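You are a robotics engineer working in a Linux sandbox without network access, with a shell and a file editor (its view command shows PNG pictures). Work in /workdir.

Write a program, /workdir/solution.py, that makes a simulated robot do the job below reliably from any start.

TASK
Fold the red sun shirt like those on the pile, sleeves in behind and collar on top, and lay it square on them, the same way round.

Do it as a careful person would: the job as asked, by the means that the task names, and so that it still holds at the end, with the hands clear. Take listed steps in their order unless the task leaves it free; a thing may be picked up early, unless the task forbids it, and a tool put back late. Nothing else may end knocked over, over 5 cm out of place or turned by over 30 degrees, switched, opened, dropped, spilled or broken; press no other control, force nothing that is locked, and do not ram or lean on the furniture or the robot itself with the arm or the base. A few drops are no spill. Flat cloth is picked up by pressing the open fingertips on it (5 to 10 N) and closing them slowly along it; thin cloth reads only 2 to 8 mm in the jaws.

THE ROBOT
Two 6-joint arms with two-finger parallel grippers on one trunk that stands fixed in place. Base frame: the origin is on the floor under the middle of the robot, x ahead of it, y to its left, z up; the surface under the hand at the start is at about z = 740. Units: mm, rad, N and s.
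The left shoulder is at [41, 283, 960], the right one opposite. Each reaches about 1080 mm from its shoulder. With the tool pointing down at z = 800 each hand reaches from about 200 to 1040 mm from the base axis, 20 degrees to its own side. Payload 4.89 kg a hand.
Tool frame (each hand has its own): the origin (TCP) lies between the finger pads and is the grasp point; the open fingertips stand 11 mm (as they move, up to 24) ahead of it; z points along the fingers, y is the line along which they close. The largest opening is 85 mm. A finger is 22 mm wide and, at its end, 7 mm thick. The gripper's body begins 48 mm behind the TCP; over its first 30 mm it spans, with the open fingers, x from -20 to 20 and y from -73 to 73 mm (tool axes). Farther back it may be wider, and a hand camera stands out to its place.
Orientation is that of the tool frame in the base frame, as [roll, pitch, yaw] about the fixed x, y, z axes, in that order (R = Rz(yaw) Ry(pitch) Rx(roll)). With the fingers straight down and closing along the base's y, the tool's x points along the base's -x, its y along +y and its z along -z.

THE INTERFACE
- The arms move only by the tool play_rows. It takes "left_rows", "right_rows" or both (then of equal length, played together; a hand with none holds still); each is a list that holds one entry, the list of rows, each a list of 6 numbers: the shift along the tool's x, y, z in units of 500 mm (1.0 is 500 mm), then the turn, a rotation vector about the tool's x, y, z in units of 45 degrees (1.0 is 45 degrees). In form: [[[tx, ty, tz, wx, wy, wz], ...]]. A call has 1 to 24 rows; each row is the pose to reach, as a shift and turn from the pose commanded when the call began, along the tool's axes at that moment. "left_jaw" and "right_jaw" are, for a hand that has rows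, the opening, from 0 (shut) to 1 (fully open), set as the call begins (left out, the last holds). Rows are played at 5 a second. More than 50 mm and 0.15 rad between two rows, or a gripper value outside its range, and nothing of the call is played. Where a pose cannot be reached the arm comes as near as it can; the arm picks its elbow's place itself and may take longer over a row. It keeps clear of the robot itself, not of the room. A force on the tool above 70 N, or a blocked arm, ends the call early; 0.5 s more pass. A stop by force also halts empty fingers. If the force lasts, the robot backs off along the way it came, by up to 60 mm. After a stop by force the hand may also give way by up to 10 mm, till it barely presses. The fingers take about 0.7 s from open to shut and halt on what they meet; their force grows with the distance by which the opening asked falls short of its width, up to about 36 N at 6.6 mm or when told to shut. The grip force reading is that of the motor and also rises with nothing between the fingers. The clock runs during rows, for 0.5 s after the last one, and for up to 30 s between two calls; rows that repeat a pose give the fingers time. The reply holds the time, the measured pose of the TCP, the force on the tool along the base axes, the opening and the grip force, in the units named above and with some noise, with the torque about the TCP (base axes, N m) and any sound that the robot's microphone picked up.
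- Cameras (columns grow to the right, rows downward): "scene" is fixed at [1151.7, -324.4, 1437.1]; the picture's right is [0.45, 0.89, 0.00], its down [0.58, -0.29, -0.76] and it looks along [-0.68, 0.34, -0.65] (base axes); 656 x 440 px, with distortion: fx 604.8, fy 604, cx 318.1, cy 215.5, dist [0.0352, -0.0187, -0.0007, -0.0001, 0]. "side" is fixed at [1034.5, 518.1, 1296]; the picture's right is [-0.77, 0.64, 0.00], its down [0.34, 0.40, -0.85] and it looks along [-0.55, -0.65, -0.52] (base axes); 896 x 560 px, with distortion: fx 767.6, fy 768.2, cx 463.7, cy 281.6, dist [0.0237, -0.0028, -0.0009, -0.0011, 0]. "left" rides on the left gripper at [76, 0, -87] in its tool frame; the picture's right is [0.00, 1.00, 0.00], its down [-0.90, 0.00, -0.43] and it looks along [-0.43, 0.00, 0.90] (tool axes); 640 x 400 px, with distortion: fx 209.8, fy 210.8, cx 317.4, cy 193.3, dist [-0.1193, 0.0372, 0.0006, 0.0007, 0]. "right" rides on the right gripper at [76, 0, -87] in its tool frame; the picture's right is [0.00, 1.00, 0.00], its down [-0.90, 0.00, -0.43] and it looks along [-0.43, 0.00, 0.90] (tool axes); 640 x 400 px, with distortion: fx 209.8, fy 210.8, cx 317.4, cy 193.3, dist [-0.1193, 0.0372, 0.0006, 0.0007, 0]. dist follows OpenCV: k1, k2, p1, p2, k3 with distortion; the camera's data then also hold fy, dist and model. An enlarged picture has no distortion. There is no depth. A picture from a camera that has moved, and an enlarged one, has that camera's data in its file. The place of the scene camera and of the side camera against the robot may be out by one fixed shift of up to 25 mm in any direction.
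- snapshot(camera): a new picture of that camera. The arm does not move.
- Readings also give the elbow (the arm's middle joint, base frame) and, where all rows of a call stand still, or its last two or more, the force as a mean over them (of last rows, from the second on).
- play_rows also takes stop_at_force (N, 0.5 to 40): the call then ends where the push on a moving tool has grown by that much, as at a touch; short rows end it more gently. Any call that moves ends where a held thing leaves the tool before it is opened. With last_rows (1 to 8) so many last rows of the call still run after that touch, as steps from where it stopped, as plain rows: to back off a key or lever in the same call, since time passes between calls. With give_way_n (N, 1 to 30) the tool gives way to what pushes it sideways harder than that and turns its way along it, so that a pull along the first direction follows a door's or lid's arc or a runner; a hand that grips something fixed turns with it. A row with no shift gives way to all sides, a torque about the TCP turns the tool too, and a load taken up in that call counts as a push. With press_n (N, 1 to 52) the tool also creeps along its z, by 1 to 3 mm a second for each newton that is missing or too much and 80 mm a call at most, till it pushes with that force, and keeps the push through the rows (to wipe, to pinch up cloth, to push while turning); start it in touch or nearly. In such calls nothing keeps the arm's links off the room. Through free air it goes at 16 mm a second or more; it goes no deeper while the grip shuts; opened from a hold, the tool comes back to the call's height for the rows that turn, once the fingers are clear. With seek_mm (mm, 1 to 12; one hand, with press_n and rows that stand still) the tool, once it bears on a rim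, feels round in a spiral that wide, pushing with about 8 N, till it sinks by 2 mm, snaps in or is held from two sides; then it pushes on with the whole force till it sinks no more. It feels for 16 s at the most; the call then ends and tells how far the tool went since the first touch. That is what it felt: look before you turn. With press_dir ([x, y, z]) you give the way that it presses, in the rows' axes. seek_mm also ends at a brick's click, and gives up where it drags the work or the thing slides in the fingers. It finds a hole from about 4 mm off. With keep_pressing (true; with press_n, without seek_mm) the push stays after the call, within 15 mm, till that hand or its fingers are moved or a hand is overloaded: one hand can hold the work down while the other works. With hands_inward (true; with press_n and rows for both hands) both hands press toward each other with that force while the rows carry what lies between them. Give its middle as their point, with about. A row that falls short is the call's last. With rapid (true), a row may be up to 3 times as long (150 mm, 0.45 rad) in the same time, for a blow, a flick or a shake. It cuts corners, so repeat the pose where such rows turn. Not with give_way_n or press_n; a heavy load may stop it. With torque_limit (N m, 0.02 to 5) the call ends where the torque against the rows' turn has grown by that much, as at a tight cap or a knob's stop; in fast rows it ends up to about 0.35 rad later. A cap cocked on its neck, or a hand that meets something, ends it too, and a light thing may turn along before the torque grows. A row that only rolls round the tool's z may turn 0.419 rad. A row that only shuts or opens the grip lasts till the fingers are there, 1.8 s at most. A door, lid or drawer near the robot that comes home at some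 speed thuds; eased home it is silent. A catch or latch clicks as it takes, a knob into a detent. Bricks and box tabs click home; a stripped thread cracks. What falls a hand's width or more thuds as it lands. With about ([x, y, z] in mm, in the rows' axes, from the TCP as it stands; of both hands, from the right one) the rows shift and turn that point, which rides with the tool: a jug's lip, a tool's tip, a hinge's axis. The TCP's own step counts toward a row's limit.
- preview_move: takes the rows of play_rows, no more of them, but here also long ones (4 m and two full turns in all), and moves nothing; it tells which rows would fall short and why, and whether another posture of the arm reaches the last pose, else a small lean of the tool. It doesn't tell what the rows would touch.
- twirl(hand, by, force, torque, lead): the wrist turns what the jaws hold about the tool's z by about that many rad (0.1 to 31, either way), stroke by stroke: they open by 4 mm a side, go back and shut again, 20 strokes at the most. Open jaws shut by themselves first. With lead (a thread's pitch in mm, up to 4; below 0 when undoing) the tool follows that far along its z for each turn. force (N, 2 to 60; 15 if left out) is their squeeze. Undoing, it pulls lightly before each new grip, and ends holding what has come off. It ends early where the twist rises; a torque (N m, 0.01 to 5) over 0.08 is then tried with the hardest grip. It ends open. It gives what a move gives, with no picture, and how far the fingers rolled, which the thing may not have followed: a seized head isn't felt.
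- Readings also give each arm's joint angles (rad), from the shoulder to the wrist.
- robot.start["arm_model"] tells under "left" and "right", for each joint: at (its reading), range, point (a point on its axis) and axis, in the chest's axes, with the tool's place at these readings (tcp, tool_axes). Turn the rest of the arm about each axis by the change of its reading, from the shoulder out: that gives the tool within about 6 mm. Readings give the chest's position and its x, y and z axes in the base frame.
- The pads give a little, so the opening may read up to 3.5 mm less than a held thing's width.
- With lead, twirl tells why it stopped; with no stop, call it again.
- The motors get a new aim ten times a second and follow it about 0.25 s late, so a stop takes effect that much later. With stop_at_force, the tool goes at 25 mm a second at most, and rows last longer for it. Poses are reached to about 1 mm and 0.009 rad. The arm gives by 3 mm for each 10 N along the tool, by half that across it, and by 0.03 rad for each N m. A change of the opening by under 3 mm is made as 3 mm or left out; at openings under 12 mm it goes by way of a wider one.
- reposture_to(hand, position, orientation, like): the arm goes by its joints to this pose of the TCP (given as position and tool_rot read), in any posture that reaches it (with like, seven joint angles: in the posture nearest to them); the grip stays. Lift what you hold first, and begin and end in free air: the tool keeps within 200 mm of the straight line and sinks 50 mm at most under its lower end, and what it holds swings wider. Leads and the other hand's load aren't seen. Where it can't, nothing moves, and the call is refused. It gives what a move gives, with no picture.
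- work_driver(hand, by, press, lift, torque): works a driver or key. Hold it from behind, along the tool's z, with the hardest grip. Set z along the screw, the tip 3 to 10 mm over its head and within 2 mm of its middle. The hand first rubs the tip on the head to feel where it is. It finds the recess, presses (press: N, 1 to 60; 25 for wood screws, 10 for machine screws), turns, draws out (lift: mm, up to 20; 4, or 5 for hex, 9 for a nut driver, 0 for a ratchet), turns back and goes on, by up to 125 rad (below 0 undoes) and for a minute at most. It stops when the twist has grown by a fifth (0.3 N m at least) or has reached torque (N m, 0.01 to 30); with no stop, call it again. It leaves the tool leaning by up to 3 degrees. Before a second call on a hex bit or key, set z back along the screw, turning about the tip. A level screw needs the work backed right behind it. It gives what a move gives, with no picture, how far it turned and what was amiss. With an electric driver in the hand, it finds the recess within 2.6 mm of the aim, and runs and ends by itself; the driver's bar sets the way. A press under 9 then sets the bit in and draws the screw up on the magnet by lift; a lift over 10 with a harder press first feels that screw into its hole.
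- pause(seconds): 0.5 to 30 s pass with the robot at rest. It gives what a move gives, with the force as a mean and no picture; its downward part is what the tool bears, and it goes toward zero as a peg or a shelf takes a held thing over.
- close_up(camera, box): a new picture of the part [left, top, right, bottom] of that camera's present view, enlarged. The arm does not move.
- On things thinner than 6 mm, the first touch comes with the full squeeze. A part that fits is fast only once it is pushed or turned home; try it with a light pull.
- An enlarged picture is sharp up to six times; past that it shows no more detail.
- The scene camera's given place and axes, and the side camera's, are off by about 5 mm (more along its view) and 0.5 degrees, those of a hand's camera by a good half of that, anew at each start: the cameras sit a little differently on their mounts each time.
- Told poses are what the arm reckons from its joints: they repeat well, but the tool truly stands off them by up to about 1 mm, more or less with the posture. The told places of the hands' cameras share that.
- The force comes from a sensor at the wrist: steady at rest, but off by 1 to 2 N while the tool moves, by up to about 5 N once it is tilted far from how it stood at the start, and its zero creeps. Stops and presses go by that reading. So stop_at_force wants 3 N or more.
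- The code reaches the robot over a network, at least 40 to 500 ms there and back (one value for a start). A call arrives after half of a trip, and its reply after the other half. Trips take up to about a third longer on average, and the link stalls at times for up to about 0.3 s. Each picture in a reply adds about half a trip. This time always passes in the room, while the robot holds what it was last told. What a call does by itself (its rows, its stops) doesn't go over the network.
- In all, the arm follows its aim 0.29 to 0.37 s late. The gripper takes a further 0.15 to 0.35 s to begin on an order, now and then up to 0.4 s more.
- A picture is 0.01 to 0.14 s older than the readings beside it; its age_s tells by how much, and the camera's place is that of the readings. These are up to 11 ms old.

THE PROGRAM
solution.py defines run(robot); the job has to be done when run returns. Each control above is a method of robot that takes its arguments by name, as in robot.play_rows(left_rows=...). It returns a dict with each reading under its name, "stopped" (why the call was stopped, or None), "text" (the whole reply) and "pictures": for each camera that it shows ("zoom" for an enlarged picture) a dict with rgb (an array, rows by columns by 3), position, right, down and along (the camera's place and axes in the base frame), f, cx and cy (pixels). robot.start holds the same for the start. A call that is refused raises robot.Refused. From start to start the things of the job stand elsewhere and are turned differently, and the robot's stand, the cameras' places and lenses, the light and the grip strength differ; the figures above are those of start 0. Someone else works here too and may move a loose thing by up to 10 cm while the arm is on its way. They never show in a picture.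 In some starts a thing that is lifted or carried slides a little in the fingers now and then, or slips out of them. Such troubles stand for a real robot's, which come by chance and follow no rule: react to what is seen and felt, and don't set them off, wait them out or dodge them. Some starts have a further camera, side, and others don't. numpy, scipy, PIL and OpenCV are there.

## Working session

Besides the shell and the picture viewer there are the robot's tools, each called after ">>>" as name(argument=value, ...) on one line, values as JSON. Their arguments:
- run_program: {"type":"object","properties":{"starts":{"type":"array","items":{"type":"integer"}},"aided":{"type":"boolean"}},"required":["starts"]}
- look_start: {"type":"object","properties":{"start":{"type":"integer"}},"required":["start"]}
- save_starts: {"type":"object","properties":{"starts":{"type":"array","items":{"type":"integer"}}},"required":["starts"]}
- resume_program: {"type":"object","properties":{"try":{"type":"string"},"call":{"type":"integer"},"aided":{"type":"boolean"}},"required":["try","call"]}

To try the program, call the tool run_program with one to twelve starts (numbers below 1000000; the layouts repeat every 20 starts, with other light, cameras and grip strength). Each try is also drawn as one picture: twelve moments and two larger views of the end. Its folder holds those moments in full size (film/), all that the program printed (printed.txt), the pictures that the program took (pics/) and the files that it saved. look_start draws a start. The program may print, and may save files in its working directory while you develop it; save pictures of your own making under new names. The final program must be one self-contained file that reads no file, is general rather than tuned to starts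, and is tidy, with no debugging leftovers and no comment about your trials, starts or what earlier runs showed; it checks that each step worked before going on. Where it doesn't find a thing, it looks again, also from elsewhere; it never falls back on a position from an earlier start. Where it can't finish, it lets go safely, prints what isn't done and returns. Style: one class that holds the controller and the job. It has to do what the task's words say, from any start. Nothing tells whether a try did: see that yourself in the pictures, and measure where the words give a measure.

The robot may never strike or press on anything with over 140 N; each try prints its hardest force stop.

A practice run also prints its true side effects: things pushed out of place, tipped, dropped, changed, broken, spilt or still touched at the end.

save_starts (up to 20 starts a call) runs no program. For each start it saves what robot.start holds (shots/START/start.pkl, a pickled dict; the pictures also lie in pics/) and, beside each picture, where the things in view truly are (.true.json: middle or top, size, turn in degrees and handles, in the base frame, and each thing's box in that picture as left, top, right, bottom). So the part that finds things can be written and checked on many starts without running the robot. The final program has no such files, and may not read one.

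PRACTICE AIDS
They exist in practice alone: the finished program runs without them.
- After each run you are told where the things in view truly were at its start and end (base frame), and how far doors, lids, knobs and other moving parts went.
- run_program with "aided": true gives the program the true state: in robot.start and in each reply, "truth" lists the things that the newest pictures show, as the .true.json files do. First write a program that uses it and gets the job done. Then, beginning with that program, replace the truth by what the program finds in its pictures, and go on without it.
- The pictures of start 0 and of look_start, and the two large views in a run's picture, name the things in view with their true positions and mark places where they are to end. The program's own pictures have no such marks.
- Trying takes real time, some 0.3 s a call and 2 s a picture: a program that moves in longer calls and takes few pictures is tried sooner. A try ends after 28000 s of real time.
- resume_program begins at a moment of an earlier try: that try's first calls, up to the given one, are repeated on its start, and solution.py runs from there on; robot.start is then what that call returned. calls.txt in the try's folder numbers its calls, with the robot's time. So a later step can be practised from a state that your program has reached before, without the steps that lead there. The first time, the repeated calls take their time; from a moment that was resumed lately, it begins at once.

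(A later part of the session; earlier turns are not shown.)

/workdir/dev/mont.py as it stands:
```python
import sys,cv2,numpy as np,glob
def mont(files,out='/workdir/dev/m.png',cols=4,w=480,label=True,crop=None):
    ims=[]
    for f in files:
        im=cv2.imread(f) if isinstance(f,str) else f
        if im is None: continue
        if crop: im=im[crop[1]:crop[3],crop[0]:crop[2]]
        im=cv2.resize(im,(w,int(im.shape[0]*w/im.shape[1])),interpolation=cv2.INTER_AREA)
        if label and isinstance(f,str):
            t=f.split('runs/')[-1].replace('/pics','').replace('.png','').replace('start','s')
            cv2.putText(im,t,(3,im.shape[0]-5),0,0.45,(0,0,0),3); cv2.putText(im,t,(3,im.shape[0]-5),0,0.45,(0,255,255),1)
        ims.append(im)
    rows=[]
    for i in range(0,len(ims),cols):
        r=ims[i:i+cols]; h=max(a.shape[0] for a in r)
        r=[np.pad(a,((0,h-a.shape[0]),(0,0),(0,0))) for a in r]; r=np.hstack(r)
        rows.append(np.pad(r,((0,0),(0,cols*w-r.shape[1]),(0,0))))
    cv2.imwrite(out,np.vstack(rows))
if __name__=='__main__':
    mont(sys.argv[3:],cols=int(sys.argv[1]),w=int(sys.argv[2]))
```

```bash
cd /workdir; sed -n 1,420p src/c_job.py
```

```text
# ----- the job -----

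HOME = {'left': (at((800, 200), 430), attitude(0, (8, 0))), 'right': (at((760, -330), 250), attitude(0))}
ASIDE = {'left': (at((700, 420), 360), attitude(0)), 'right': HOME['right']}
LOOKOUTS = (HOME['left'], (at((760, 40), 430), attitude(0, (8, 0))), (at((760, 400), 430), attitude(0)))
HEM_FACES = {'pair': 0, 'turn': -90, 'hem': 180}
ROUNDS = 36
REACH = 1035.0
HANGING = 455.0
FIRM_PINCH = 1.2
ROUNDED_EDGE = 5.0


class Job:
    """The controller of the two arms, and the job that they do."""

    def __init__(self, robot):
        self.robot = robot
        self.reply = robot.start
        chest = np.array(robot.start['chest position'], float)
        self.arms = {hand: arm_geometry(robot.start['arm_model'][hand], chest) for hand in HANDS}
        self.pose = {hand: self.measured(hand) for hand in HANDS}
        self.chance = np.random.default_rng(0)
        self.near_edge = self.left_edge = self.pile = self.sight = None
        self.laid = None        # how the shirt was last laid down
        self.held = []          # where the fingers then let go of it
        self.angles = [-50, 30, -20, 60, 0, -90, 90]    # the ways in which to try for a corner, in turn
        self.on_pile = False

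    # ----- planning and making moves -----

    def ask(self, control, **arguments):
        try:
            self.reply = {**self.reply, 'stopped': None, **getattr(self.robot, control)(**arguments)}
        except self.robot.Refused as refusal:
            raise Trouble('the robot refused a call (%s)' % refusal)
        return self.reply

    def measured(self, hand):
        """A hand's pose as read: the point between its fingertips, and its axes."""
        axes = Rotation.from_euler('xyz', self.reply[hand + '_tool_rot']).as_matrix()
        return np.array(self.reply[hand + '_position'], float) + FINGERTIP * axes[:, 2], axes

    def spot(self, hand):
        return self.pose[hand][0][:2]

    def height(self, hand):
        return self.pose[hand][0][2] - TABLE_Z

    def yaw(self, hand):
        return yaw_and_lean(self.pose[hand][1])[0]

    def heading(self, hand, point):
        return bearing(point[:2] - self.arms[hand]['base'][:2])

    def settle(self, options):
        """Picks one of each hand's (tip, tool axes, costs) so that both arms reach and keep apart."""
        strain, balls, alone = {}, {}, {}
        for hand, (tip, axes, costs) in options.items():
            strain[hand], balls[hand] = posture(self.arms[hand], tip, axes)
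            alone[hand] = np.argmin(strain[hand] + costs)
        found = []
        for order in (HANDS, HANDS[::-1]):
            pick = dict(alone)
            for hand, other in (order, order[::-1]) * 2:
                crowd = crowding(balls[hand], balls[other][pick[other]])
                pick[hand] = np.argmin(strain[hand] + options[hand][2] + crowd)
                if crowd[pick[hand]] == 0 and pick == alone:
                    break
            worst = crowd[pick[hand]] + sum(strain[h][pick[h]] for h in HANDS)
            found.append((worst + sum(options[h][2][pick[h]] for h in HANDS), worst, pick))
            if pick == alone:
                break
        _, worst, pick = min(found, key=lambda choice: choice[0])
        return {h: (options[h][0], options[h][1][pick[h]]) for h in HANDS}, worst

    @staticmethod
    def fixed(pose):
        return pose[0], pose[1][None], np.zeros(1)

    def leaning(self, hand, tip, yaw, wanted):
        """The ways a hand may lean at a point of a path, the cheaper the nearer to the lean wanted."""
        heading = self.heading(hand, tip)
        leans = np.concatenate([[wanted], LEANS @ towards([heading, heading + 90])])
        return tip, attitude(yaw, leans), 0.3 * distance(leans, wanted) ** 2

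    def route(self, stops, start=None):
        """Poses along straight lines through the stops, and the worst strain on the way.

        A stop gives for a hand (tip, yaw), which leaves its lean free, or (tip, tool axes)."""
        poses, worst = [dict(start or self.pose)], 0.0
        for stop in stops:
            begin = poses[-1]
            yaws = {hand: yaw_and_lean(begin[hand][1])[0] for hand in stop}
            swings = {hand: wrap((yaw_and_lean(turn)[0] if np.ndim(turn) else turn) - yaws[hand])
                      for hand, (_, turn) in stop.items()}
            pieces = int(np.ceil(max(max(distance(stop[h][0], begin[h][0]) / 90, abs(swings[h]) / 30, 1)
                                     for h in stop)))
            for k in range(1, pieces + 1):
                options = {hand: self.fixed(poses[-1][hand]) for hand in HANDS}
                for hand, (tip, turn) in stop.items():
                    here = begin[hand][0] + (tip - begin[hand][0]) * k / pieces
                    lean = yaw_and_lean(poses[-1][hand][1])[1]
                    if np.ndim(turn) and k == pieces:
                        options[hand] = self.fixed((tip, turn))
                        continue
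                    lean = lean + (yaw_and_lean(turn)[1] - lean) / (pieces - k + 1) if np.ndim(turn) else lean / 2
                    options[hand] = self.leaning(hand, here, yaws[hand] + swings[hand] * k / pieces, lean)
                pose, strain = self.settle(options)
                poses.append(pose)
                worst = max(worst, strain)
        return poses, worst

    def play(self, rows, jaws=None, **how):
        """Plays rows of poses for the hands that they name; tells whether the hands got there."""
        for hand in rows[0]:
            tip, axes = self.pose[hand]
            tcp = tip - FINGERTIP * axes[:, 2]
            how[hand + '_rows'] = [[[*(axes.T @ (to - FINGERTIP * turn[:, 2] - tcp) / 500).tolist(),
                                     *(Rotation.from_matrix(axes.T @ turn).as_rotvec() / (np.pi / 4)).tolist()]
                                    for to, turn in (row[hand] for row in rows)]]
            if jaws and hand in jaws:
                how[hand + '_jaw'] = jaws[hand] / FULL_OPENING
        arrived = not self.ask('play_rows', **how)['stopped']
        for hand, (tip, axes) in rows[-1].items():
            real_tip, real_axes = self.measured(hand)
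            turned = Rotation.from_matrix(axes.T @ real_axes).magnitude() > 0.02
            self.pose[hand] = real_tip if distance(real_tip, tip) > 1.5 else tip, real_axes if turned else axes
            arrived = arrived and distance(real_tip, tip) < 15
        return arrived

    def follow(self, poses, hands, step=45.0, jaws=None):
        """Moves the hands from where they are through the poses after the first."""
        rows, last = [], self.pose
        for pose in poses[1:]:
            turns = {h: Rotation.from_matrix(last[h][1].T @ pose[h][1]).as_rotvec() for h in hands}
            count = int(np.ceil(max(max(distance(pose[h][0], last[h][0]) / step, np.linalg.norm(turns[h]) / 0.14, 0.01)
                                    for h in hands)))
            rows += [{h: (last[h][0] + (pose[h][0] - last[h][0]) * share,
                          last[h][1] @ Rotation.from_rotvec(turns[h] * share).as_matrix()) for h in hands}
                     for share in np.arange(1, count + 1) / count]
            last = pose
        for first in range(0, len(rows), 24):
            if not self.play(rows[first:first + 24], None if first else jaws):
                raise Trouble('a move ended early (%s)' % (self.reply['stopped'] or 'it fell short'))

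    def travel(self, *ways, step=45.0, jaws=None, anyhow=False):
        """Goes the first of the ways, each a list of stops, that is within reach; if anyhow, else the easiest."""
        routes = []
        for stops in ways:
            routes.append(self.route(stops))
            if routes[-1][1] < FORBIDDEN:
                break
        poses, strain = min(routes, key=lambda route: route[1])
        if strain >= FORBIDDEN and not anyhow:
            raise Trouble('a path is out of reach')
        self.follow(poses, [hand for hand in HANDS if any(hand in stop for stop in ways[0])], step, jaws)

    def move_empty(self, goal, jaws=None):
        """Takes empty hands through free air, together or one after the other."""
        self.travel([goal], *([{hand: goal[hand]}, goal] for hand in goal), jaws=jaws, anyhow=True)

    def stay(self, hands, jaws, **how):
        self.play([{hand: self.pose[hand] for hand in hands}] * 2, jaws, **how)

    # ----- holding cloth -----

    def holds(self, hand):
        return 0.5 < self.reply[hand + '_width'] < 18

    def usable(self, hand):
        """The points of the shirt at which a hand may pinch it."""
        points = self.sight.points
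        gap = -lookup(depth_map(hull_mask(self.pile.corners)), points)
        return points[(distance(points, self.arms[hand]['base'][:2]) < REACH) & (gap > 40)
                      & (points[:, 0] > self.near_edge + 6) & (points[:, 1] < self.left_edge - 6)]

    def nearest_usable(self, hand, spot, within=45.0):
        points = self.usable(hand)
        if not len(points) or distance(points, spot).min() > within:
            return None
        nearest = points[np.argmin(distance(points, spot))]
        return points[distance(points, nearest) < 12].mean(0)

    def grips(self, spots, closing, leeway, turn=0.0):
        """Poses for pinching at {hand: spot}, closing in about that direction, for a hand that is then to turn."""
        options = {hand: self.fixed(ASIDE[hand]) for hand in HANDS}
        for hand, spot in spots.items():
            heading = self.heading(hand, spot)
            ways = [(heading + wrap(closing + 90 + off - heading, 180) + flip, off, tilt)
                    for off in np.linspace(-leeway, leeway, 2 * int(leeway // 10) + 1)
                    for flip in (0, 180) for tilt in range(-20, 50, 5)]
            axes = np.array([attitude(yaw, tilt * towards(yaw)) for yaw, _, tilt in ways])
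            costs = np.array([0.5 * tilt ** 2 + 0.3 * off ** 2 + 0.1 * wrap(yaw + turn - heading) ** 2
                              for yaw, off, tilt in ways])
            options[hand] = at(spot, 4), axes, costs + posture(self.arms[hand], at(spot, 70), axes)[0]
        return self.settle(options)

    def pinch(self, grips, hands, opening=26.0, top=12.0, floor=0.0):
        """Pinches up cloth that lies between the heights floor and top; a thin pinch is tried again farther in."""
        self.move_empty({h: (at(grips[h][0], top + 70), grips[h][1]) if h in hands else grips[h] for h in HANDS},
                        jaws={hand: opening for hand in hands})
        self.travel([{h: (at(grips[h][0], top + 14), grips[h][1]) for h in hands}], anyhow=True)
        for hand in hands:
            spot, axes = grips[hand][0][:2], grips[hand][1]
            around = self.sight.points[distance(self.sight.points, spot) < 50]
            inward = unit(around.mean(0) - spot) if len(around) else np.zeros(2)
            for attempt in range(3):
                if attempt:
                    spot = spot + 6 * inward
                    self.stay([hand], {hand: opening})
                    self.travel([{hand: (at(spot, top + 14), axes)}], anyhow=True)
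                heights = np.linspace(top + 14, floor - 4, 4 + int((top - floor) // 50))[1:]
                self.play([{hand: (at(spot, height), axes)} for height in heights], stop_at_force=4)
                self.stay([hand], {hand: 0}, press_n=6, press_dir=(-axes[2]).tolist())
                if self.reply[hand + '_width'] > FIRM_PINCH:
                    break
            if not self.holds(hand):
                raise Trouble('the fingers caught no cloth')

    def carry(self, hands, *ways, step=45.0):
        self.travel(*ways, step=step)
        if not all(self.holds(hand) for hand in hands):
            raise Trouble('the cloth slipped from the fingers')

    def release(self, hands, opening=36.0):
        self.held = [self.spot(hand) for hand in hands]
        self.stay(hands, {hand: opening for hand in hands})
        height = max(self.height(hand) for hand in hands) + 70
        self.travel([{hand: (at(self.spot(hand), height), self.yaw(hand)) for hand in hands}], anyhow=True)

    def let_go(self):
        """Lays down whatever the hands hold, and lifts them clear."""
        self.pose = {hand: self.measured(hand) for hand in HANDS}
        aloft = [hand for hand in HANDS if self.holds(hand) and self.height(hand) > 130]
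        if len(aloft) == 2:
            shift = np.array([850, self.pile_left() + 300]) - (self.spot('left') + self.spot('right')) / 2
            self.travel([{h: (at(self.spot(h) + shift, height), self.yaw(h)) for h in HANDS}
                         for height in (self.height('left'), 30)], anyhow=True)
            self.release(HANDS)
        elif aloft:
            self.move_empty({hand: ASIDE[hand] for hand in HANDS if hand not in aloft})
            self.lay_strip(aloft[0])
        elif low := [hand for hand in HANDS if self.height(hand) <= 130]:
            self.release(low)

    # ----- looking -----

    def snapshot(self, camera):
        return self.ask('snapshot', camera=camera)['pictures'][camera]

    def pile_left(self):
        return self.pile.corners[:, 1].max()

    def view_stack(self, near):
        """Looks down on the sun near a point: the print's frame, its height and the cloth around it; or None."""
        pictures, suns = [], []
        for side in (-55, 55):
            self.move_empty({'right': (at(near + [45, side], 270), 0)}, jaws={'right': FULL_OPENING})
            pictures.append(self.snapshot('right'))
            seen = [sun for sun in find_suns(plan_view(pictures[-1], 50)) if distance(sun, near) < 110]
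            if not seen:
                return None
            suns.append(min(seen, key=lambda sun: distance(sun, near)))
        height = min(np.arange(-10, 150, 0.5),
                     key=lambda h: distance(*(seen_at(p, sun, 50, h) for p, sun in zip(pictures, suns))))
        views = [plan_view(picture, height) for picture in pictures]
        frame = find_print((views[0] + views[1]) / 2, near, 130)
        parts = blobs(cloth_mask(views[0]) & cloth_mask(views[1]), 10000)
        parts = [part for part in parts if frame and lookup(part, frame.origin)]
        return (frame, height, parts[0]) if parts else None

    def feel_height(self, spot, guess):
        """The height of the cloth at a spot, by a light touch of the shut right hand."""
        self.move_empty({'right': (at(spot, guess + 32), 0)}, jaws={'right': 12})
        axes = self.pose['right'][1]
        self.play([{'right': (at(spot, height), axes)} for height in np.linspace(guess + 32, 0, 9)[1:]], stop_at_force=3)
        height = self.height('right')
        self.move_empty({'right': (at(spot, height + 60), 0)})
        return height

    def measure_pile(self, near):
        """The pile whose sun lies near a point, or None if no neatly folded shirt is there."""
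        stack = self.view_stack(near)
        if stack is None:
            return None
        sun, height, mask = stack
        u, v = local(sun, GRID[mask]).T
        fold = u[np.abs(v) < 40].min()
        half_width = np.ptp(v[(np.abs(u) < 30) & (np.abs(v) < 125)]) / 2 + ROUNDED_EDGE
        corners = place(sun, [(along, side * half_width) for along in (fold, COLLAR_U - SUN_U) for side in (1, -1)])
        if height < 5 or not 70 < half_width < 120 or not -125 < fold < -45 or mask[hull_mask(corners)].mean() < 0.7:
            return None
        return Pile(sun, self.feel_height(sun.origin, height), half_width, COLLAR_U - SUN_U - fold, corners)

    def pile_sun(self, picture):
        """Where a picture shows the sun that is nearest to the pile's, or None."""
        suns = [sun for sun in find_suns(plan_view(picture, self.pile.height)) if distance(sun, self.pile.sun.origin) < 140]
        return min(suns, key=lambda sun: distance(sun, self.pile.sun.origin), default=None)

    def survey(self):
        """Finds the table's edges and the pile."""
        for lookout in LOOKOUTS:
            self.move_empty({'left': lookout, 'right': HOME['right']})
            picture = self.snapshot('left')
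            self.near_edge, self.left_edge = table_edges(plan_view(picture, 0)) or (self.near_edge, self.left_edge)
            if self.pile is None:
                for sun in find_suns(plan_view(self.snapshot('right'), 40)) + find_suns(plan_view(picture, 40)):
                    if distance(sun, self.arms['right']['base'][:2]) < 950:
                        self.pile = self.pile or self.measure_pile(sun)
            if self.pile and self.near_edge:
                return
        raise Trouble('the pile or the table was not found')

    def track_pile(self, picture):
        """Measures the pile again if the picture shows that it was moved."""
        sun = self.pile_sun(picture)
        if sun is not None and distance(sun, self.pile.sun.origin) > 30:
            moved = self.measure_pile(sun)
            if moved and abs(moved.height - self.pile.height) < 6:
                self.pile = moved
            self.move_empty({'right': HOME['right']})

    def look(self, height=6.0):
        """Looks down on the shirt, whose outline lies about so high over the table."""
        for lookout in LOOKOUTS:
            self.move_empty({'left': lookout, 'right': HOME['right']}, jaws={hand: FULL_OPENING for hand in HANDS})
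            picture = self.snapshot('left')
            self.track_pile(picture)
            outlines = [seen_at(picture, self.pile.corners, level, height) for level in (0, self.pile.height)]
            free = ~morph(hull_mask(np.concatenate(outlines)), cv2.MORPH_DILATE, 24)
            view = plan_view(picture, height)
            parts = blobs(cloth_mask(view) & free, 9000)
            if not parts:
                continue
            pixels = project(picture, [at(point, height) for point in outline(parts[0])])
            size = picture['rgb'].shape[1::-1]
            box = [*np.clip(pixels.min(0) - 16, 0, size), *np.clip(pixels.max(0) + 16, 0, size)]
            zoom = plan_view(self.ask('close_up', camera='left', box=[int(b) for b in box])['pictures']['zoom'], height)
            sharp = morph(zoom.sum(2) > 0, cv2.MORPH_ERODE, 3)
            view[sharp] = zoom[sharp]
            self.sight = make_sight(view, (blobs(cloth_mask(view) & free, 9000) or parts)[0])
            return
        raise Trouble('the shirt is not in sight')

    # ----- spreading the shirt out -----

    def lay_strip(self, hand):
        """Lifts the shirt that one hand holds and draws it out over the table."""
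        y = max(-50, self.pile_left() + 90)
        if hand == 'left':
            path = [((830, (self.spot(hand)[1] + 100) / 2), 400), ((830, y + 20), 560), ((830, y), 520),
                    ((830, y + 380), 110), ((830, min(y + 520, self.left_edge - 80)), 18)]
        else:
            path = [((820, self.spot(hand)[1]), 480), ((820, y + 20), 480), ((800, y + 230), 30)]
        path.insert(0, (self.spot(hand), max(60, self.height(hand) + 20)))
        self.carry([hand], *([{hand: (at(xy, height), yaw if k else self.yaw(hand))} for k, (xy, height) in enumerate(path)]
                             for yaw in (self.yaw(hand), 0)))
        self.release([hand])
        self.laid = 'strip'

    def lay_by_one(self, target):
        """Picks the shirt up near a point and lays it out as a strip; tells whether a hand could reach."""
        for hand in HANDS:
            spot = self.nearest_usable(hand, target)
            if spot is not None:
                grips, strain = self.grips({hand: spot}, 90, 90)
                if strain < FORBIDDEN:
                    self.pinch(grips, [hand], top=30)
                    self.lay_strip(hand)
                    return True
        return False

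    @staticmethod
    def pair(yaws, middle, height, angle, half, lean=None):
        """A stop for two hands that hold the shirt between them and face that way."""
        stop = {}
        for hand, side in zip(HANDS, (1, -1)):
            yaw = yaws[hand] + angle
            stop[hand] = (at(middle + side * half * towards(angle + 90), height),
                          yaw if lean is None else attitude(yaw, lean * towards(angle)))
        return stop

    def hang(self, left, right):
        """Lifts the shirt by two points and pulls it taut: the hands' yaws and half their span, or None."""
        spots = {hand: self.nearest_usable(hand, target) for hand, target in zip(HANDS, (left, right))}
        if any(spot is None for spot in spots.values()):
            return None
        middle, half = (spots['left'] + spots['right']) / 2, distance(*spots.values()) / 2
        angle = wrap(bearing(spots['left'] - spots['right']) - 90)
        grips, strain = self.grips(spots, angle + 90, 90, -angle)
        yaws = {hand: yaw_and_lean(grips[hand][1])[0] - angle for hand in HANDS}
        aloft = np.array([self.near_edge + 160, max(95, self.pile_left() + 50 + half)])
        stops = [self.pair(yaws, middle + 25 * unit(aloft - middle), 80, angle, 0.97 * half),
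                 self.pair(yaws, aloft + [15, -25], 300, 0.55 * angle, 0.95 * half),
                 self.pair(yaws, aloft, HANGING, -5, 0.95 * half)]
        if max(strain, self.route(stops, grips)[1]) >= FORBIDDEN:
            return None
        self.pinch(grips, HANDS, top=15)
        self.carry(HANDS, stops)
        spans = np.linspace(0.95 * half, max(275, half), 8)[1:]
        self.play([{hand: (tip, self.pose[hand][1]) for hand, (tip, _) in self.pair(yaws, aloft, HANGING, -5, span).items()}
                   for span in spans], stop_at_force=3)
        if not all(self.holds(hand) for hand in HANDS):
            raise Trouble('the cloth slipped from the fingers')
        return yaws, distance(self.spot('left'), self.spot('right')) / 2 - 6

    def lay_toward_robot(self, yaws, half, margin):
        """Touches the hanging shirt down far off and draws it flat, till the hands are so far from the table's edge."""
        lane = max(70, self.pile_left() + max(240, half + 50))
        skew = (lane - 70) / 12 * (half < 180)
        end = np.array([self.near_edge + margin + 1.8 * skew, lane + 25 + 7 * skew])
        ways = []
        for far in range(1085, 940, -15):
            ways.append([self.pair(yaws, np.array([900, lane + 10]), HANGING - 5, -5 - skew, half),
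                         self.pair(yaws, np.array([far, lane]), 440, -5 - skew, half),
                         self.pair(yaws, np.array([far, lane]), 395, -5 - skew, half),
                         self.pair(yaws, end + [107, -5 - 2 * skew], 70, -3 - skew, half, 45),
                         self.pair(yaws, end + [42, -skew], 25, -1 - skew, half, 40),
                         self.pair(yaws, end, 14, -skew, half, 40)])
```

```bash
cd /workdir; sed -n 421,1000p src/c_job.py; cat src/z_dev.py
```

```text
        self.carry(HANDS, *ways, step=48)
        self.release(HANDS)

    def lay_sideways(self, yaws, half):
        """Lays the hanging shirt across the table, so that the hands can swap their holds."""
        x, first, last = self.near_edge + 225, min(430, self.left_edge - 150), max(-30, self.pile_left() + 70)
        path = ((200, HANGING), (first, 445), (first - 10, 395), (last + 100, 70), (last, 15))
        self.carry(HANDS, [self.pair(yaws, np.array([x, y]), height, -90, half) for y, height in path], step=48)
        self.release(HANDS)

    def lay_by_two(self, spots):
        """Stretches the shirt between two points and lays it down; tells whether the hands could reach."""
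        hold = self.hang(*sorted(spots, key=lambda spot: -spot[1]))
        if hold:
            self.lay_toward_robot(*hold, 43)
            self.laid = 'pair'
        return bool(hold)

    def lay_by_hem(self, facing):
        """Lays the shirt out by its hem with its back up, or sideways where the hands must swap first."""
        corners = [corner(self.sight.points, facing + off) for off in (45, -45)][::1 if self.sight.front_up else -1]
        if abs(wrap(bearing(corners[0] - corners[1]) - 90)) < 115 and (hold := self.hang(*corners)):
            self.lay_toward_robot(*hold, 13)
            self.laid = 'hem'
        elif hold := self.hang(*corners[::-1]):
            self.lay_sideways(*hold)
            self.laid = 'turn'
        return bool(hold)

    def likely_ends(self, laid, sleeves):
        """Two points to stretch the shirt between, its sleeves where they can be told; or None."""
        points, sure = self.sight.points, [sleeve for sleeve in sleeves if sleeve.score > 0.35]
        if len(sure) == 2:
            return [sleeve.spot for sleeve in sure]
        for spot in self.held if laid else []:
            if sure and (distance(spot, sure[0].other) < 160 or laid == 'strip' and distance(spot, sure[0].spot) > 300):
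                return [spot, sure[0].spot]
        if laid == 'strip':
            return [self.held[0], corner(points, bearing(points.mean(0) - self.held[0]))]
        if laid == 'hem':
            return [corner(points, 60), corner(points, -60)]
        return None

    def open_up(self, flatness):
        """Makes the move that brings the shirt nearest to lying flat, by what shows and how it was last laid."""
        laid, self.laid = self.laid, None
        if laid in HEM_FACES and (laid != 'hem' or flatness > 0.3 or self.chance.random() < 0.3):
            score, facing = find_hem(self.sight, HEM_FACES[laid])
            if score > (0.5 if laid == 'pair' else 0.15) and self.lay_by_hem(facing):
                return
        sleeves = find_sleeves(self.sight)
        ends = self.likely_ends(laid, sleeves)
        if ends and distance(*ends) > 150 and self.lay_by_two(ends):
            return
        odds = [(sleeve.score * self.chance.uniform(0.5, 1), sleeve.spot) for sleeve in sleeves]
        guesses = [spot for score, spot in sorted(odds, key=lambda odd: -odd[0]) if score > 0.08]
        guesses += [corner(self.sight.points, angle) for angle in self.angles]
        self.angles = self.angles[1:] + self.angles[:1]
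        if not any(self.lay_by_one(guess) for guess in guesses):
            raise Trouble('the shirt is out of reach')

    # ----- folding -----

    def fold_over(self, moves, closing, leeway, arc, landing):
        """Takes cloth through an arc for each (spot, target) of moves; tells whether the hands could reach."""
        plans = []
        for hands in (HANDS, HANDS[::-1]):
            paths = dict(zip(hands, moves))
            grips, strain = self.grips({hand: path[0] for hand, path in paths.items()}, closing, leeway)
            stops = [{hand: (at(spot + (target - spot) * (1 - np.cos(turn)) / 2,
                                10 + (landing - 10) * turn / np.pi + arc * distance(spot, target) / 2 * np.sin(turn)),
                             yaw_and_lean(grips[hand][1])[0]) for hand, (spot, target) in paths.items()}
                     for turn in np.radians([25, 50, 75, 100, 125, 150, 177])]
            plans.append((max(strain, self.route(stops, grips)[1]), grips, stops, list(paths)))
        strain, grips, stops, hands = min(plans, key=lambda plan: plan[0])
        if strain >= FORBIDDEN:
            return False
        self.pinch(grips, hands, top=landing)
        self.carry(hands, stops, step=25)
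        self.release(hands)
        return True

    def overhangs(self, frame, side):
        """The moves that fold in what lies out beyond a side of the packet: one above the waist, one below."""
        crease = self.pile.half_width - 7
        points = np.concatenate([self.usable(hand) for hand in HANDS])
        uv = local(frame, points) * [1, side]
        moves = []
        for part, angle in ((uv[:, 0] > -235, 70), (uv[:, 0] <= -235, 120)):
            out = uv[part & (uv[:, 1] > self.pile.half_width + 12)]
            if len(out) * CELL ** 2 > 400:
                u, v = corner(out, angle)
                moves.append(place(frame, [(u, side * v), (u, side * (2 * crease - v))]))
        return moves

    def fold_sides(self, frame):
        """Folds each side in with its sleeve, then whatever still lies out; gives the shirt's frame."""
        outlines = {side: [(SHOULDER * [1, side], 8), (SIDE * [1, side], 14)] for side in (-1, 1)}
        for _ in range(6):
            todo = {side: self.overhangs(frame, side) for side in (-1, 1)}
            sides = [side for side in sorted(todo, key=lambda s: -len(outlines[s])) if todo[side]]
            if not sides:
                return frame
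            side, moves = sides[0], todo[sides[0]]
            if not any(self.fold_over(some, frame.angle + 90, 10, 0.8, 13) for some in (moves, moves[:1])):
                raise Trouble('a side is out of reach')
            self.look(8)
            outlines[side] = [(line((-60, side * self.pile.half_width), (-380, side * self.pile.half_width)), 20)]
            frame, fits = fit_outlines(self.sight, frame, [(COLLAR, 7), *outlines[-1], *outlines[1]], 20, 6)
            if fits[0] < 0.4:
                raise Trouble('the collar no longer lies flat')
        raise Trouble('the sides do not stay in')

    def fold_hem(self, frame):
        """Folds the hem up to the shoulders; gives the frame of the packet, at the middle of that fold."""
        uv = local(frame, self.usable('left'))
        moves = []
        for v in (62, -62):
            u = uv[np.abs(uv[:, 1] - v) < 8, 0].min(initial=0) + 12
            moves.append(place(frame, [(u, v), (2 * (COLLAR_U - self.pile.length) - u - 37, v)]))
        if not self.fold_over(moves, frame.angle, 30, 0.7, 25):
            raise Trouble('the hem is out of reach')
        self.look(14)
        angle = min(frame.angle + np.arange(-10, 10.1, 0.5),
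                    key=lambda a: np.ptp(np.percentile(self.sight.points @ towards(a + 90), [3, 97])))
        frame = Frame(frame.origin, angle)
        u, v = local(frame, self.sight.points).T
        middle = np.percentile(v, [3, 97]).mean()
        fold = u[np.abs(v - middle) < 40].min()
        self.size = u.max() - fold, np.ptp(v), middle
        if abs(u.max() - fold - self.pile.length) > 30 or abs(np.ptp(v) - 2 * self.pile.half_width) > 40:
            raise Trouble('the packet is not the size of the pile')
        return Frame(place(frame, (fold, middle)), angle)

    # ----- stacking -----

    def drape(self, fold, tilt):
        """Lays the hanging packet on the pile, from the collar back to the frame of its fold."""
        def stop(along, height, lean, aside):
            yaw = fold.angle - 90
            return {'right': (at(place(fold, (along, 0)), self.pile.height + height),
                              attitude(yaw, lean * towards(fold.angle) + aside * towards(yaw)))}

        ways = [[{'right': (at((900, -100), 300), 0)}, stop(230, 248, high, aside), stop(260, 188, high, aside),
                 stop(150, 98, 45, aside), stop(60, 38, low, aside), stop(18, 14, low, aside)]
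                for aside in (tilt, 0) for high in (35, 50) for low in (55, 45)]
        stops = next((way for way in ways if self.route(way)[1] < FORBIDDEN), ways[-1])
        self.carry(['right'], stops[:2], step=35)
        self.on_pile = True
        self.carry(['right'], stops[2:], step=22)
        self.stay(['right'], {'right': 36})
        self.travel([stop(-50, 38, 45, 0), stop(-50, 130, 30, 0)], step=22, anyhow=True)

    def stack(self, packet):
        """Lifts the packet by its fold, turns it over and lays it on the pile."""
        yaw, spot = packet.angle + 90, place(packet, (14, 0))
        tilts = np.arange(0, 31, 5)
        ways = attitude(yaw, 20 * towards(packet.angle) + tilts[:, None] * towards(yaw))
        best = np.argmin(0.2 * tilts ** 2 + sum(posture(self.arms['right'], at(spot, h), ways)[0] for h in (4, 40)))
        self.pinch({'left': ASIDE['left'], 'right': (at(spot, 4), ways[best])}, ['right'], 42, 25)
        self.carry(['right'], [{'right': (at(place(packet, (along, 0)), height), yaw)}
                               for along, height in ((40, 90), (100, 200), (80, 300))], step=30)
        sun = self.pile.sun
        self.drape(Frame(place(sun, (COLLAR_U - SUN_U - self.pile.length, 0)), sun.angle), tilts[best])
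        self.result = self.view_stack(sun.origin)

    def work(self):
        self.survey()
        for turn in range(ROUNDS):
            try:
                self.look()
                frame, flatness = fit_flat(self.sight)
                if self.sight.front_up or flatness < max(0.4, 0.62 - 0.01 * turn):
                    self.open_up(flatness)
                    continue
                self.laid = None
                self.stack(self.fold_hem(self.fold_sides(frame)))
                return
            except Trouble:
                self.let_go()
        raise Trouble('the shirt could not be folded')

    def run(self):
        try:
            self.work()
        except Trouble as trouble:
            print('Not done: the shirt does not lie folded on the pile, because %s.' % trouble)
        self.move_empty(ASIDE)


def run(robot):
    Job(robot).run()


# ===== development wrapper =====
import sys, time, pickle, os, traceback
RESUME = None
STOP_AFTER = None


def _r(x):
    return np.round(np.asarray(x, float)).astype(int).tolist()


class Dev(Job):
    n = 0
    calls = 0

    def ask(s, control, **a):
        s.calls += 1
        r = Job.ask(s, control, **a)
        if control == 'snapshot':
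            s.wide = r['pictures'][a['camera']]
        if control == 'close_up':
            s.zoom = r['pictures']['zoom']
        for t in r.get('truth') or []:
            if 'own_corners' in t:
                s.truth = t
        return r

    def play(s, rows, jaws=None, **how):
        t = time.time(); ok = Job.play(s, rows, jaws, **dict(how)); r = s.reply
        print('    play', s.calls, len(rows), {k: v for k, v in how.items() if k != 'press_dir'} or '', 't', r['time'],
              *['%s %s yaw%.0f lean%.0f e%.0f w%s' % (h[0].upper(), _r(s.measured(h)[0] - [0, 0, 740]), s.yaw(h), np.hypot(*yaw_and_lean(s.pose[h][1])[1]),
                                              np.linalg.norm(s.measured(h)[0] - rows[-1][h][0]), r[h + '_width']) for h in rows[0]],
              (r['stopped'] or '')[:70] if 'stop_at_force' not in how else '', 'real %.0f' % (time.time() - t))
        for l in r['text'].split('\n'):
            if 'reach' in l or 'sound' in l or 'heard' in l:
                print('   !', l[:200])
        return ok

    def picture(s, view, name, marks=()):
        im = np.ascontiguousarray(view[:400, :840][::-1, ::-1, ::-1].astype('u1'))
        px = lambda p: (int((600 - p[1]) / CELL), int((1160 - p[0]) / CELL))
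        for p, c in marks:
            cv2.circle(im, px(p), 4, c, 1)
        s.n += 1
        cv2.imwrite('%02d_%s.png' % (s.n, name), im)

    def look(s, height=6.0):
        Job.look(s, height)
        g = s.sight; marks = []
        t = getattr(s, 'truth', None)
        if t:
            marks = list(zip([*t['own_corners'], t['neck']], [(0, 255, 0)] * 2 + [(255, 0, 0)] * 2 + [(255, 255, 255)]))
        name = str(s.laid) if height == 6 else 'fold'
        s.picture(g.view[:, 280:][:, :560].repeat(1, 0) if 0 else g.view, name, marks)
        state = {k: getattr(s, k) for k in ('near_edge', 'left_edge', 'laid', 'held', 'on_pile')}
        state['pile'] = (tuple(s.pile.sun), *s.pile[1:])
        pickle.dump(dict(p=s.wide, z=s.zoom, height=height, state=state, truth=t, calls=s.calls), open('st%02d.pkl' % s.n, 'wb'))
        if height == 6:
            fr, flat = fit_flat(g)
            print('LOOK', s.n, 'call', s.calls, 't', s.reply['time'], s.laid, 'front' if g.front_up else 'back', 'flat %.2f' % flat, _r(fr.origin), round(fr.angle),
                  'sleeves', [('%.2f' % a, _r(b)) for a, b, c in find_sleeves(g)],
                  'hem %.2f %.0f' % find_hem(g, HEM_FACES[s.laid]) if s.laid in HEM_FACES else '')
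        else:
            print('LOOK', s.n, 'call', s.calls, 't', s.reply['time'], 'fold')
        if t:
            print('  truth', [_r(c[:2]) for c in t['own_corners']], _r(t['neck']), t['lies_open'])

    def view_stack(s, near):
        r = Job.view_stack(s, near)
        print('STACK', r and (_r(r[0].origin), round(r[0].angle, 1), r[1]))
        s.picture(plan_view(s.wide, r[1] if r else 60), 'stack')
        return r

    def let_go(s):
        print('TROUBLE', sys.exc_info()[1])
        Job.let_go(s)


def _traced(name):
    def call(s, *a, **k):
        show = lambda x: (round(float(x), 1) if np.ndim(x) == 0 else _r(x)) if isinstance(x, (np.ndarray, float, np.floating)) else \
            [show(y) for y in x] if isinstance(x, (list, tuple)) else '..' if isinstance(x, dict) else x
        print('  >', name, show(list(a)))
        r = getattr(Job, name)(s, *a, **k)
        if r is not None and r is not True:
            print('  <', name, show(r))
        return r
    return call


for _name in 'measure_pile feel_height lay_by_one lay_by_two lay_by_hem hang fold_over fold_sides fold_hem stack'.split():
    setattr(Dev, _name, _traced(_name))


def run(robot):
    sys.stdout = open('log.txt', 'w', buffering=1)
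    try:
        if RESUME:
            robot.start.setdefault('arm_model', pickle.load(open('/workdir/shots/0/start.pkl', 'rb'))['arm_model'])
        job = Dev(robot)
        if RESUME:
            state = pickle.load(open(RESUME, 'rb'))['state']
            state['pile'] = Pile(Frame(*state['pile'][0]), *state['pile'][1:])
            job.__dict__.update(state); job.survey = lambda: None
        job.run()
        print('TRUTH', getattr(job, 'truth', None))
        print('END t', job.reply['time'], 'size', getattr(job, 'size', None), 'edges', job.near_edge, job.left_edge)
    except Exception:
        print(traceback.format_exc())
```

```bash
cd /workdir; cat dev/sheet.py; cat dev/ends.py; cat dev/st.py; ls runs | tail -20; ls runs/022_start0; grep -E "LOOK|TROUBLE|STACK|END|TRUTH" runs/022_start0/log.txt
```

```text
import sys,glob,cv2,numpy as np
# sheet.py run starts width cols [name filter]
run=sys.argv[1]; starts=sys.argv[2].split(','); w=int(sys.argv[3]); cols=int(sys.argv[4]); pat=sys.argv[5].split(',') if len(sys.argv)>5 else ['']
last=int(sys.argv[6]) if len(sys.argv)>6 else 0
rows=[]
for k in starts:
    ims=[]
    fs=[f for f in sorted(glob.glob('/workdir/runs/%s_start%s/[0-9]*.png'%(run,k)))[2:] if any(p in f.split('/')[-1] for p in pat)]
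    for f in fs[-last:]:
        im=cv2.imread(f); im=im[10:385,20:540] if 'stack' not in f else im[40:370,370:828]
        im=cv2.resize(im,(w,int(w*375/520)),interpolation=cv2.INTER_AREA)
        cv2.putText(im,k+' '+f.split('/')[-1][:-4],(3,12),0,0.42,(0,255,255),1); ims.append(im)
    for i in range(0,len(ims),cols): rows.append(np.hstack(ims[i:i+cols]))
W=max(r.shape[1] for r in rows)
cv2.imwrite('/workdir/dev/m.png',np.vstack([np.pad(r,((0,2),(0,W-r.shape[1]),(0,0))) for r in rows]))
import sys; sys.path.insert(0,'/workdir/src')
from core import *
import glob,json,re,ast
from geo import load
from mont import mont
run=sys.argv[1]; ims=[]
for d in sorted(glob.glob(f'/workdir/runs/{run}_start*'),key=lambda d:int(d.split('start')[1])):
    log=open(d+'/log.txt').read(); k=d.split('start')[1]
    st=re.findall(r'STACK \((\[.*?\]), (.*?), np.float64\((.*?)\)',log)
    if '> stack' not in log: continue
    sun=Frame(np.array(json.loads(st[0][0]),float),float(st[0][1])); h=float(st[-1][2])
    fs=sorted(glob.glob(d+'/pics/*right.png'))[-2:]
    P=[{k:(np.array(v) if isinstance(v,list) else v) for k,v in load(f).items()} for f in fs]
    uu,vv=np.meshgrid(np.arange(200,-120,-.8),np.arange(150,-150,-.8),indexing='ij'); xy=place(sun,np.stack([uu,vv],-1))
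    px=project(P[1],np.concatenate([xy,np.full(xy.shape[:2]+(1,),740+h-10)],-1)).astype('f4')
    im=np.ascontiguousarray(cv2.remap(P[1]['rgb'],px[...,0],px[...,1],cv2.INTER_CUBIC)[...,::-1])
    q=lambda u,v:(int((150-v)/.8),int((200-u)/.8))
    cv2.rectangle(im,q(155,93),q(-74,-96),(0,255,0),1); cv2.drawMarker(im,q(0,0),(255,0,0),0,8)
    cv2.putText(im,k+' h%.0f'%(h-float(st[0][2])),(3,14),0,.5,(0,255,255),1); ims.append(im)
mont(ims,cols=int(sys.argv[2]) if len(sys.argv)>2 else 5,w=int(sys.argv[3]) if len(sys.argv)>3 else 375)
import sys; sys.path.insert(0,'/workdir/src')
from core import *
import pickle,glob
def load(f):
    d=pickle.load(open(f,'rb')); st=dict(d['state']); st['pile']=Pile(Frame(*st['pile'][0]),*st['pile'][1:])
    class R: start=pickle.load(open('/workdir/shots/0/start.pkl','rb'))
    j=Job(R); j.__dict__.update(st); j.move_empty=lambda *a,**k:None; j.snapshot=lambda c:d['p']; j.track_pile=lambda p:None
    j.ask=lambda *a,**k:{'pictures':{'zoom':d['z']}}
    j.look(d['height']); j.truth=d['truth']; j.d=d
    return j
020_start19
020_start2
020_start4
020_start6
020_start8
020_start9
021_start0
021_start14
022_start0
022_start1
022_start12
022_start13
022_start14
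022_start16
022_start19
022_start2
022_start4
022_start6
022_start8
022_start9
01_stack.png
02_None.png
03_strip.png
04_pair.png
05_pair.png
06_turn.png
07_hem.png
08_fold.png
09_fold.png
10_fold.png
11_stack.png
calls.txt
film
film.png
log.txt
pics
printed.txt
solution.py
st02.pkl
st03.pkl
st04.pkl
st05.pkl
st06.pkl
st07.pkl
st08.pkl
st09.pkl
st10.pkl
STACK ([794, -363], 19.3, np.float64(33.0))
LOOK 2 call 13 t 14.7 None back flat -1.68 [896, 27] 20 sleeves [('0.05', [787, 129]), ('0.03', [723, 33])] 
LOOK 3 call 24 t 40.2 strip back flat -1.92 [862, 187] -10 sleeves [('0.13', [770, 97]), ('0.01', [826, 469])] 
LOOK 4 call 39 t 79.2 pair front flat -0.30 [934, 92] 10 sleeves [('0.80', [932, 13]), ('0.06', [642, 318])] hem 0.04 -62
LOOK 5 call 54 t 123.1 pair back flat -0.15 [942, 133] 8 sleeves [('0.06', [916, -49]), ('0.05', [922, 224])] hem 0.99 -1
LOOK 6 call 69 t 166.4 turn back flat 0.01 [994, 260] 19 sleeves [('0.09', [985, -35]), ('0.07', [671, 254])] hem 0.99 -91
LOOK 7 call 84 t 201.0 hem back flat 0.90 [1038, 94] 0 sleeves [('0.10', [636, -47]), ('0.09', [639, 240])] hem 0.99 -181
LOOK 8 call 96 t 227.9 fold
LOOK 9 call 108 t 254.9 fold
LOOK 10 call 124 t 295.1 fold
STACK ([826, -355], 19.3, np.float64(82.0))
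TRUTH {'name': 'red sun shirt', 'centre': [825.0, -347.0, 800.0], 'corners': [[935.0, -257.0, 787.0], [705.0, -313.0, 801.0], [761.0, -458.0, 798.0], [958.0, -379.0, 786.0]], 'top_z': 831.0, 'own_corners': [[871.0, -305.0, 787.0], [879.0, -335.0, 787.0], [840.0, -329.0, 799.0], [853.0, -322.0, 812.0]], 'lies_open': 0.26, 'neck': [940.0, -306.0, 787.0]}
END t 331.0 size (np.float64(231.0), np.float64(175.5), np.float64(0.7283281733745781)) edges 627.5 571.5
```

```bash
cd /workdir; python3 dev/sheet.py 022 0,1,4,12,19 400 5 "" 5; ls -la dev/m.png
```

```text
-rw-r--r-- 1 agent agent 3139623 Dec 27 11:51 dev/m.png
```

View /workdir/dev/m.png

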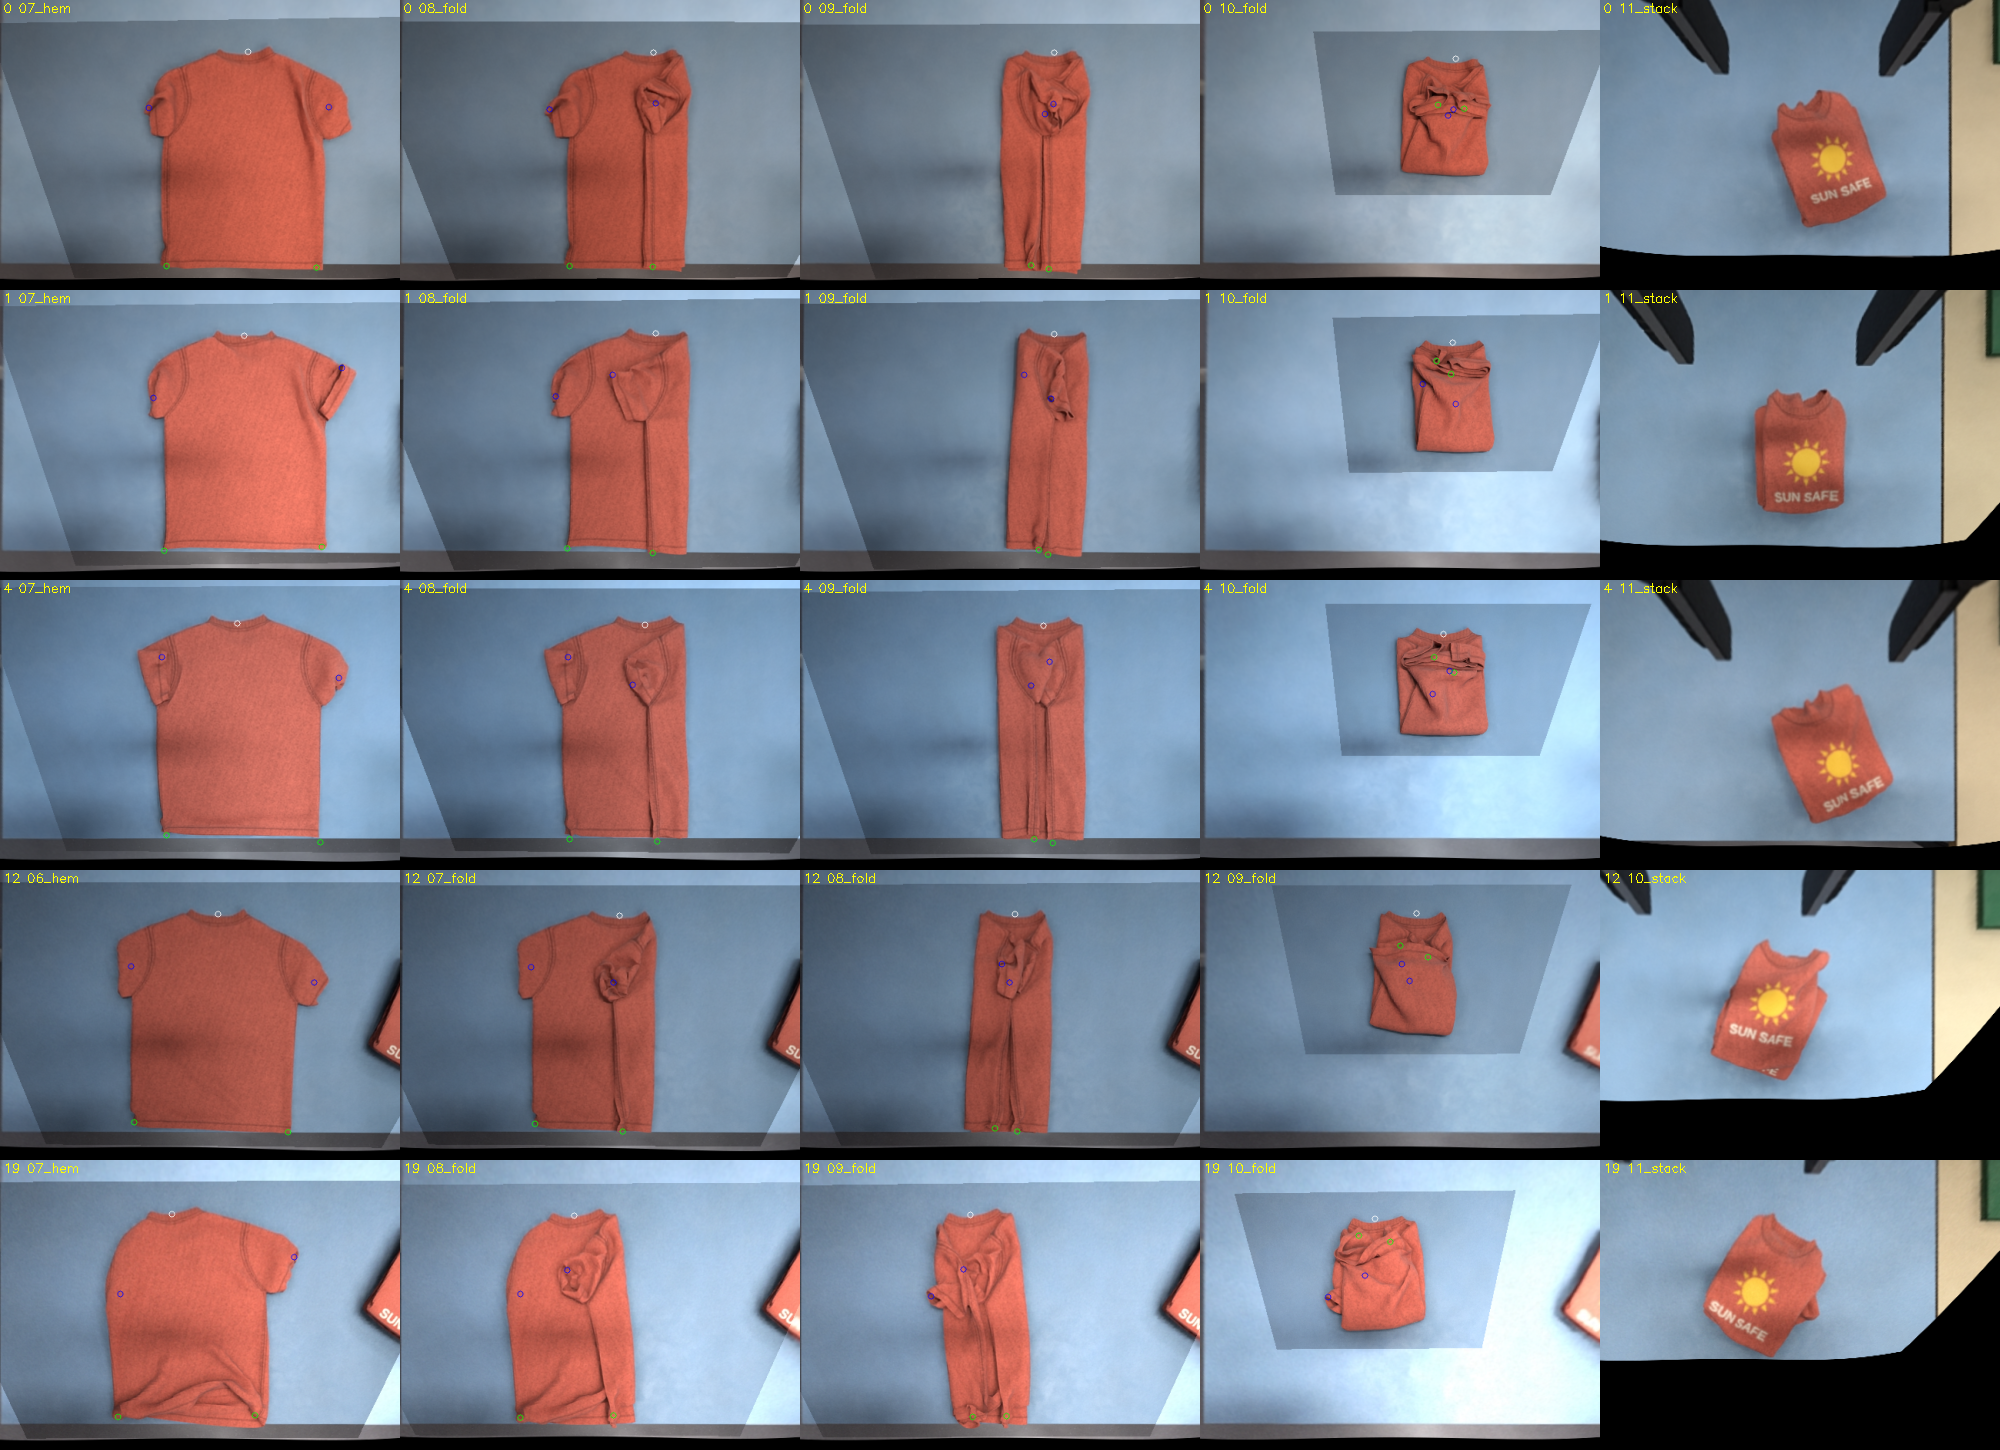

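```bash
cd /workdir; ls runs/022_start4/film runs/022_start4/pics | head -70; python3 -c "
import cv2
im=cv2.imread('runs/022_start4/film.png'); print(im.shape)"
```

```text
runs/022_start4/film:
00_0s.png
01_16s.png
02_37s.png
03_59s.png
04_78s.png
05_95s.png
06_123s.png
07_153s.png
08_180s.png
09_216s.png
10_254s.png
11_290s.png

runs/022_start4/pics:
000_left.json
000_left.png
000_right.json
000_right.png
000_scene.json
000_scene.png
000_side.json
000_side.png
002_left.json
002_left.png
003_right.json
003_right.png
005_right.json
005_right.png
008_right.json
008_right.png
014_left.json
014_left.png
015_zoom.json
015_zoom.png
029_left.json
029_left.png
030_zoom.json
030_zoom.png
050_left.json
050_left.png
051_zoom.json
051_zoom.png
070_left.json
070_left.png
071_zoom.json
071_zoom.png
089_left.json
089_left.png
090_zoom.json
090_zoom.png
107_left.json
107_left.png
108_zoom.json
108_zoom.png
121_left.json
121_left.png
122_zoom.json
122_zoom.png
136_left.json
136_left.png
137_zoom.json
137_zoom.png
150_left.json
150_left.png
151_zoom.json
151_zoom.png
165_right.json
165_right.png
167_right.json
(1000, 1280, 3)
```

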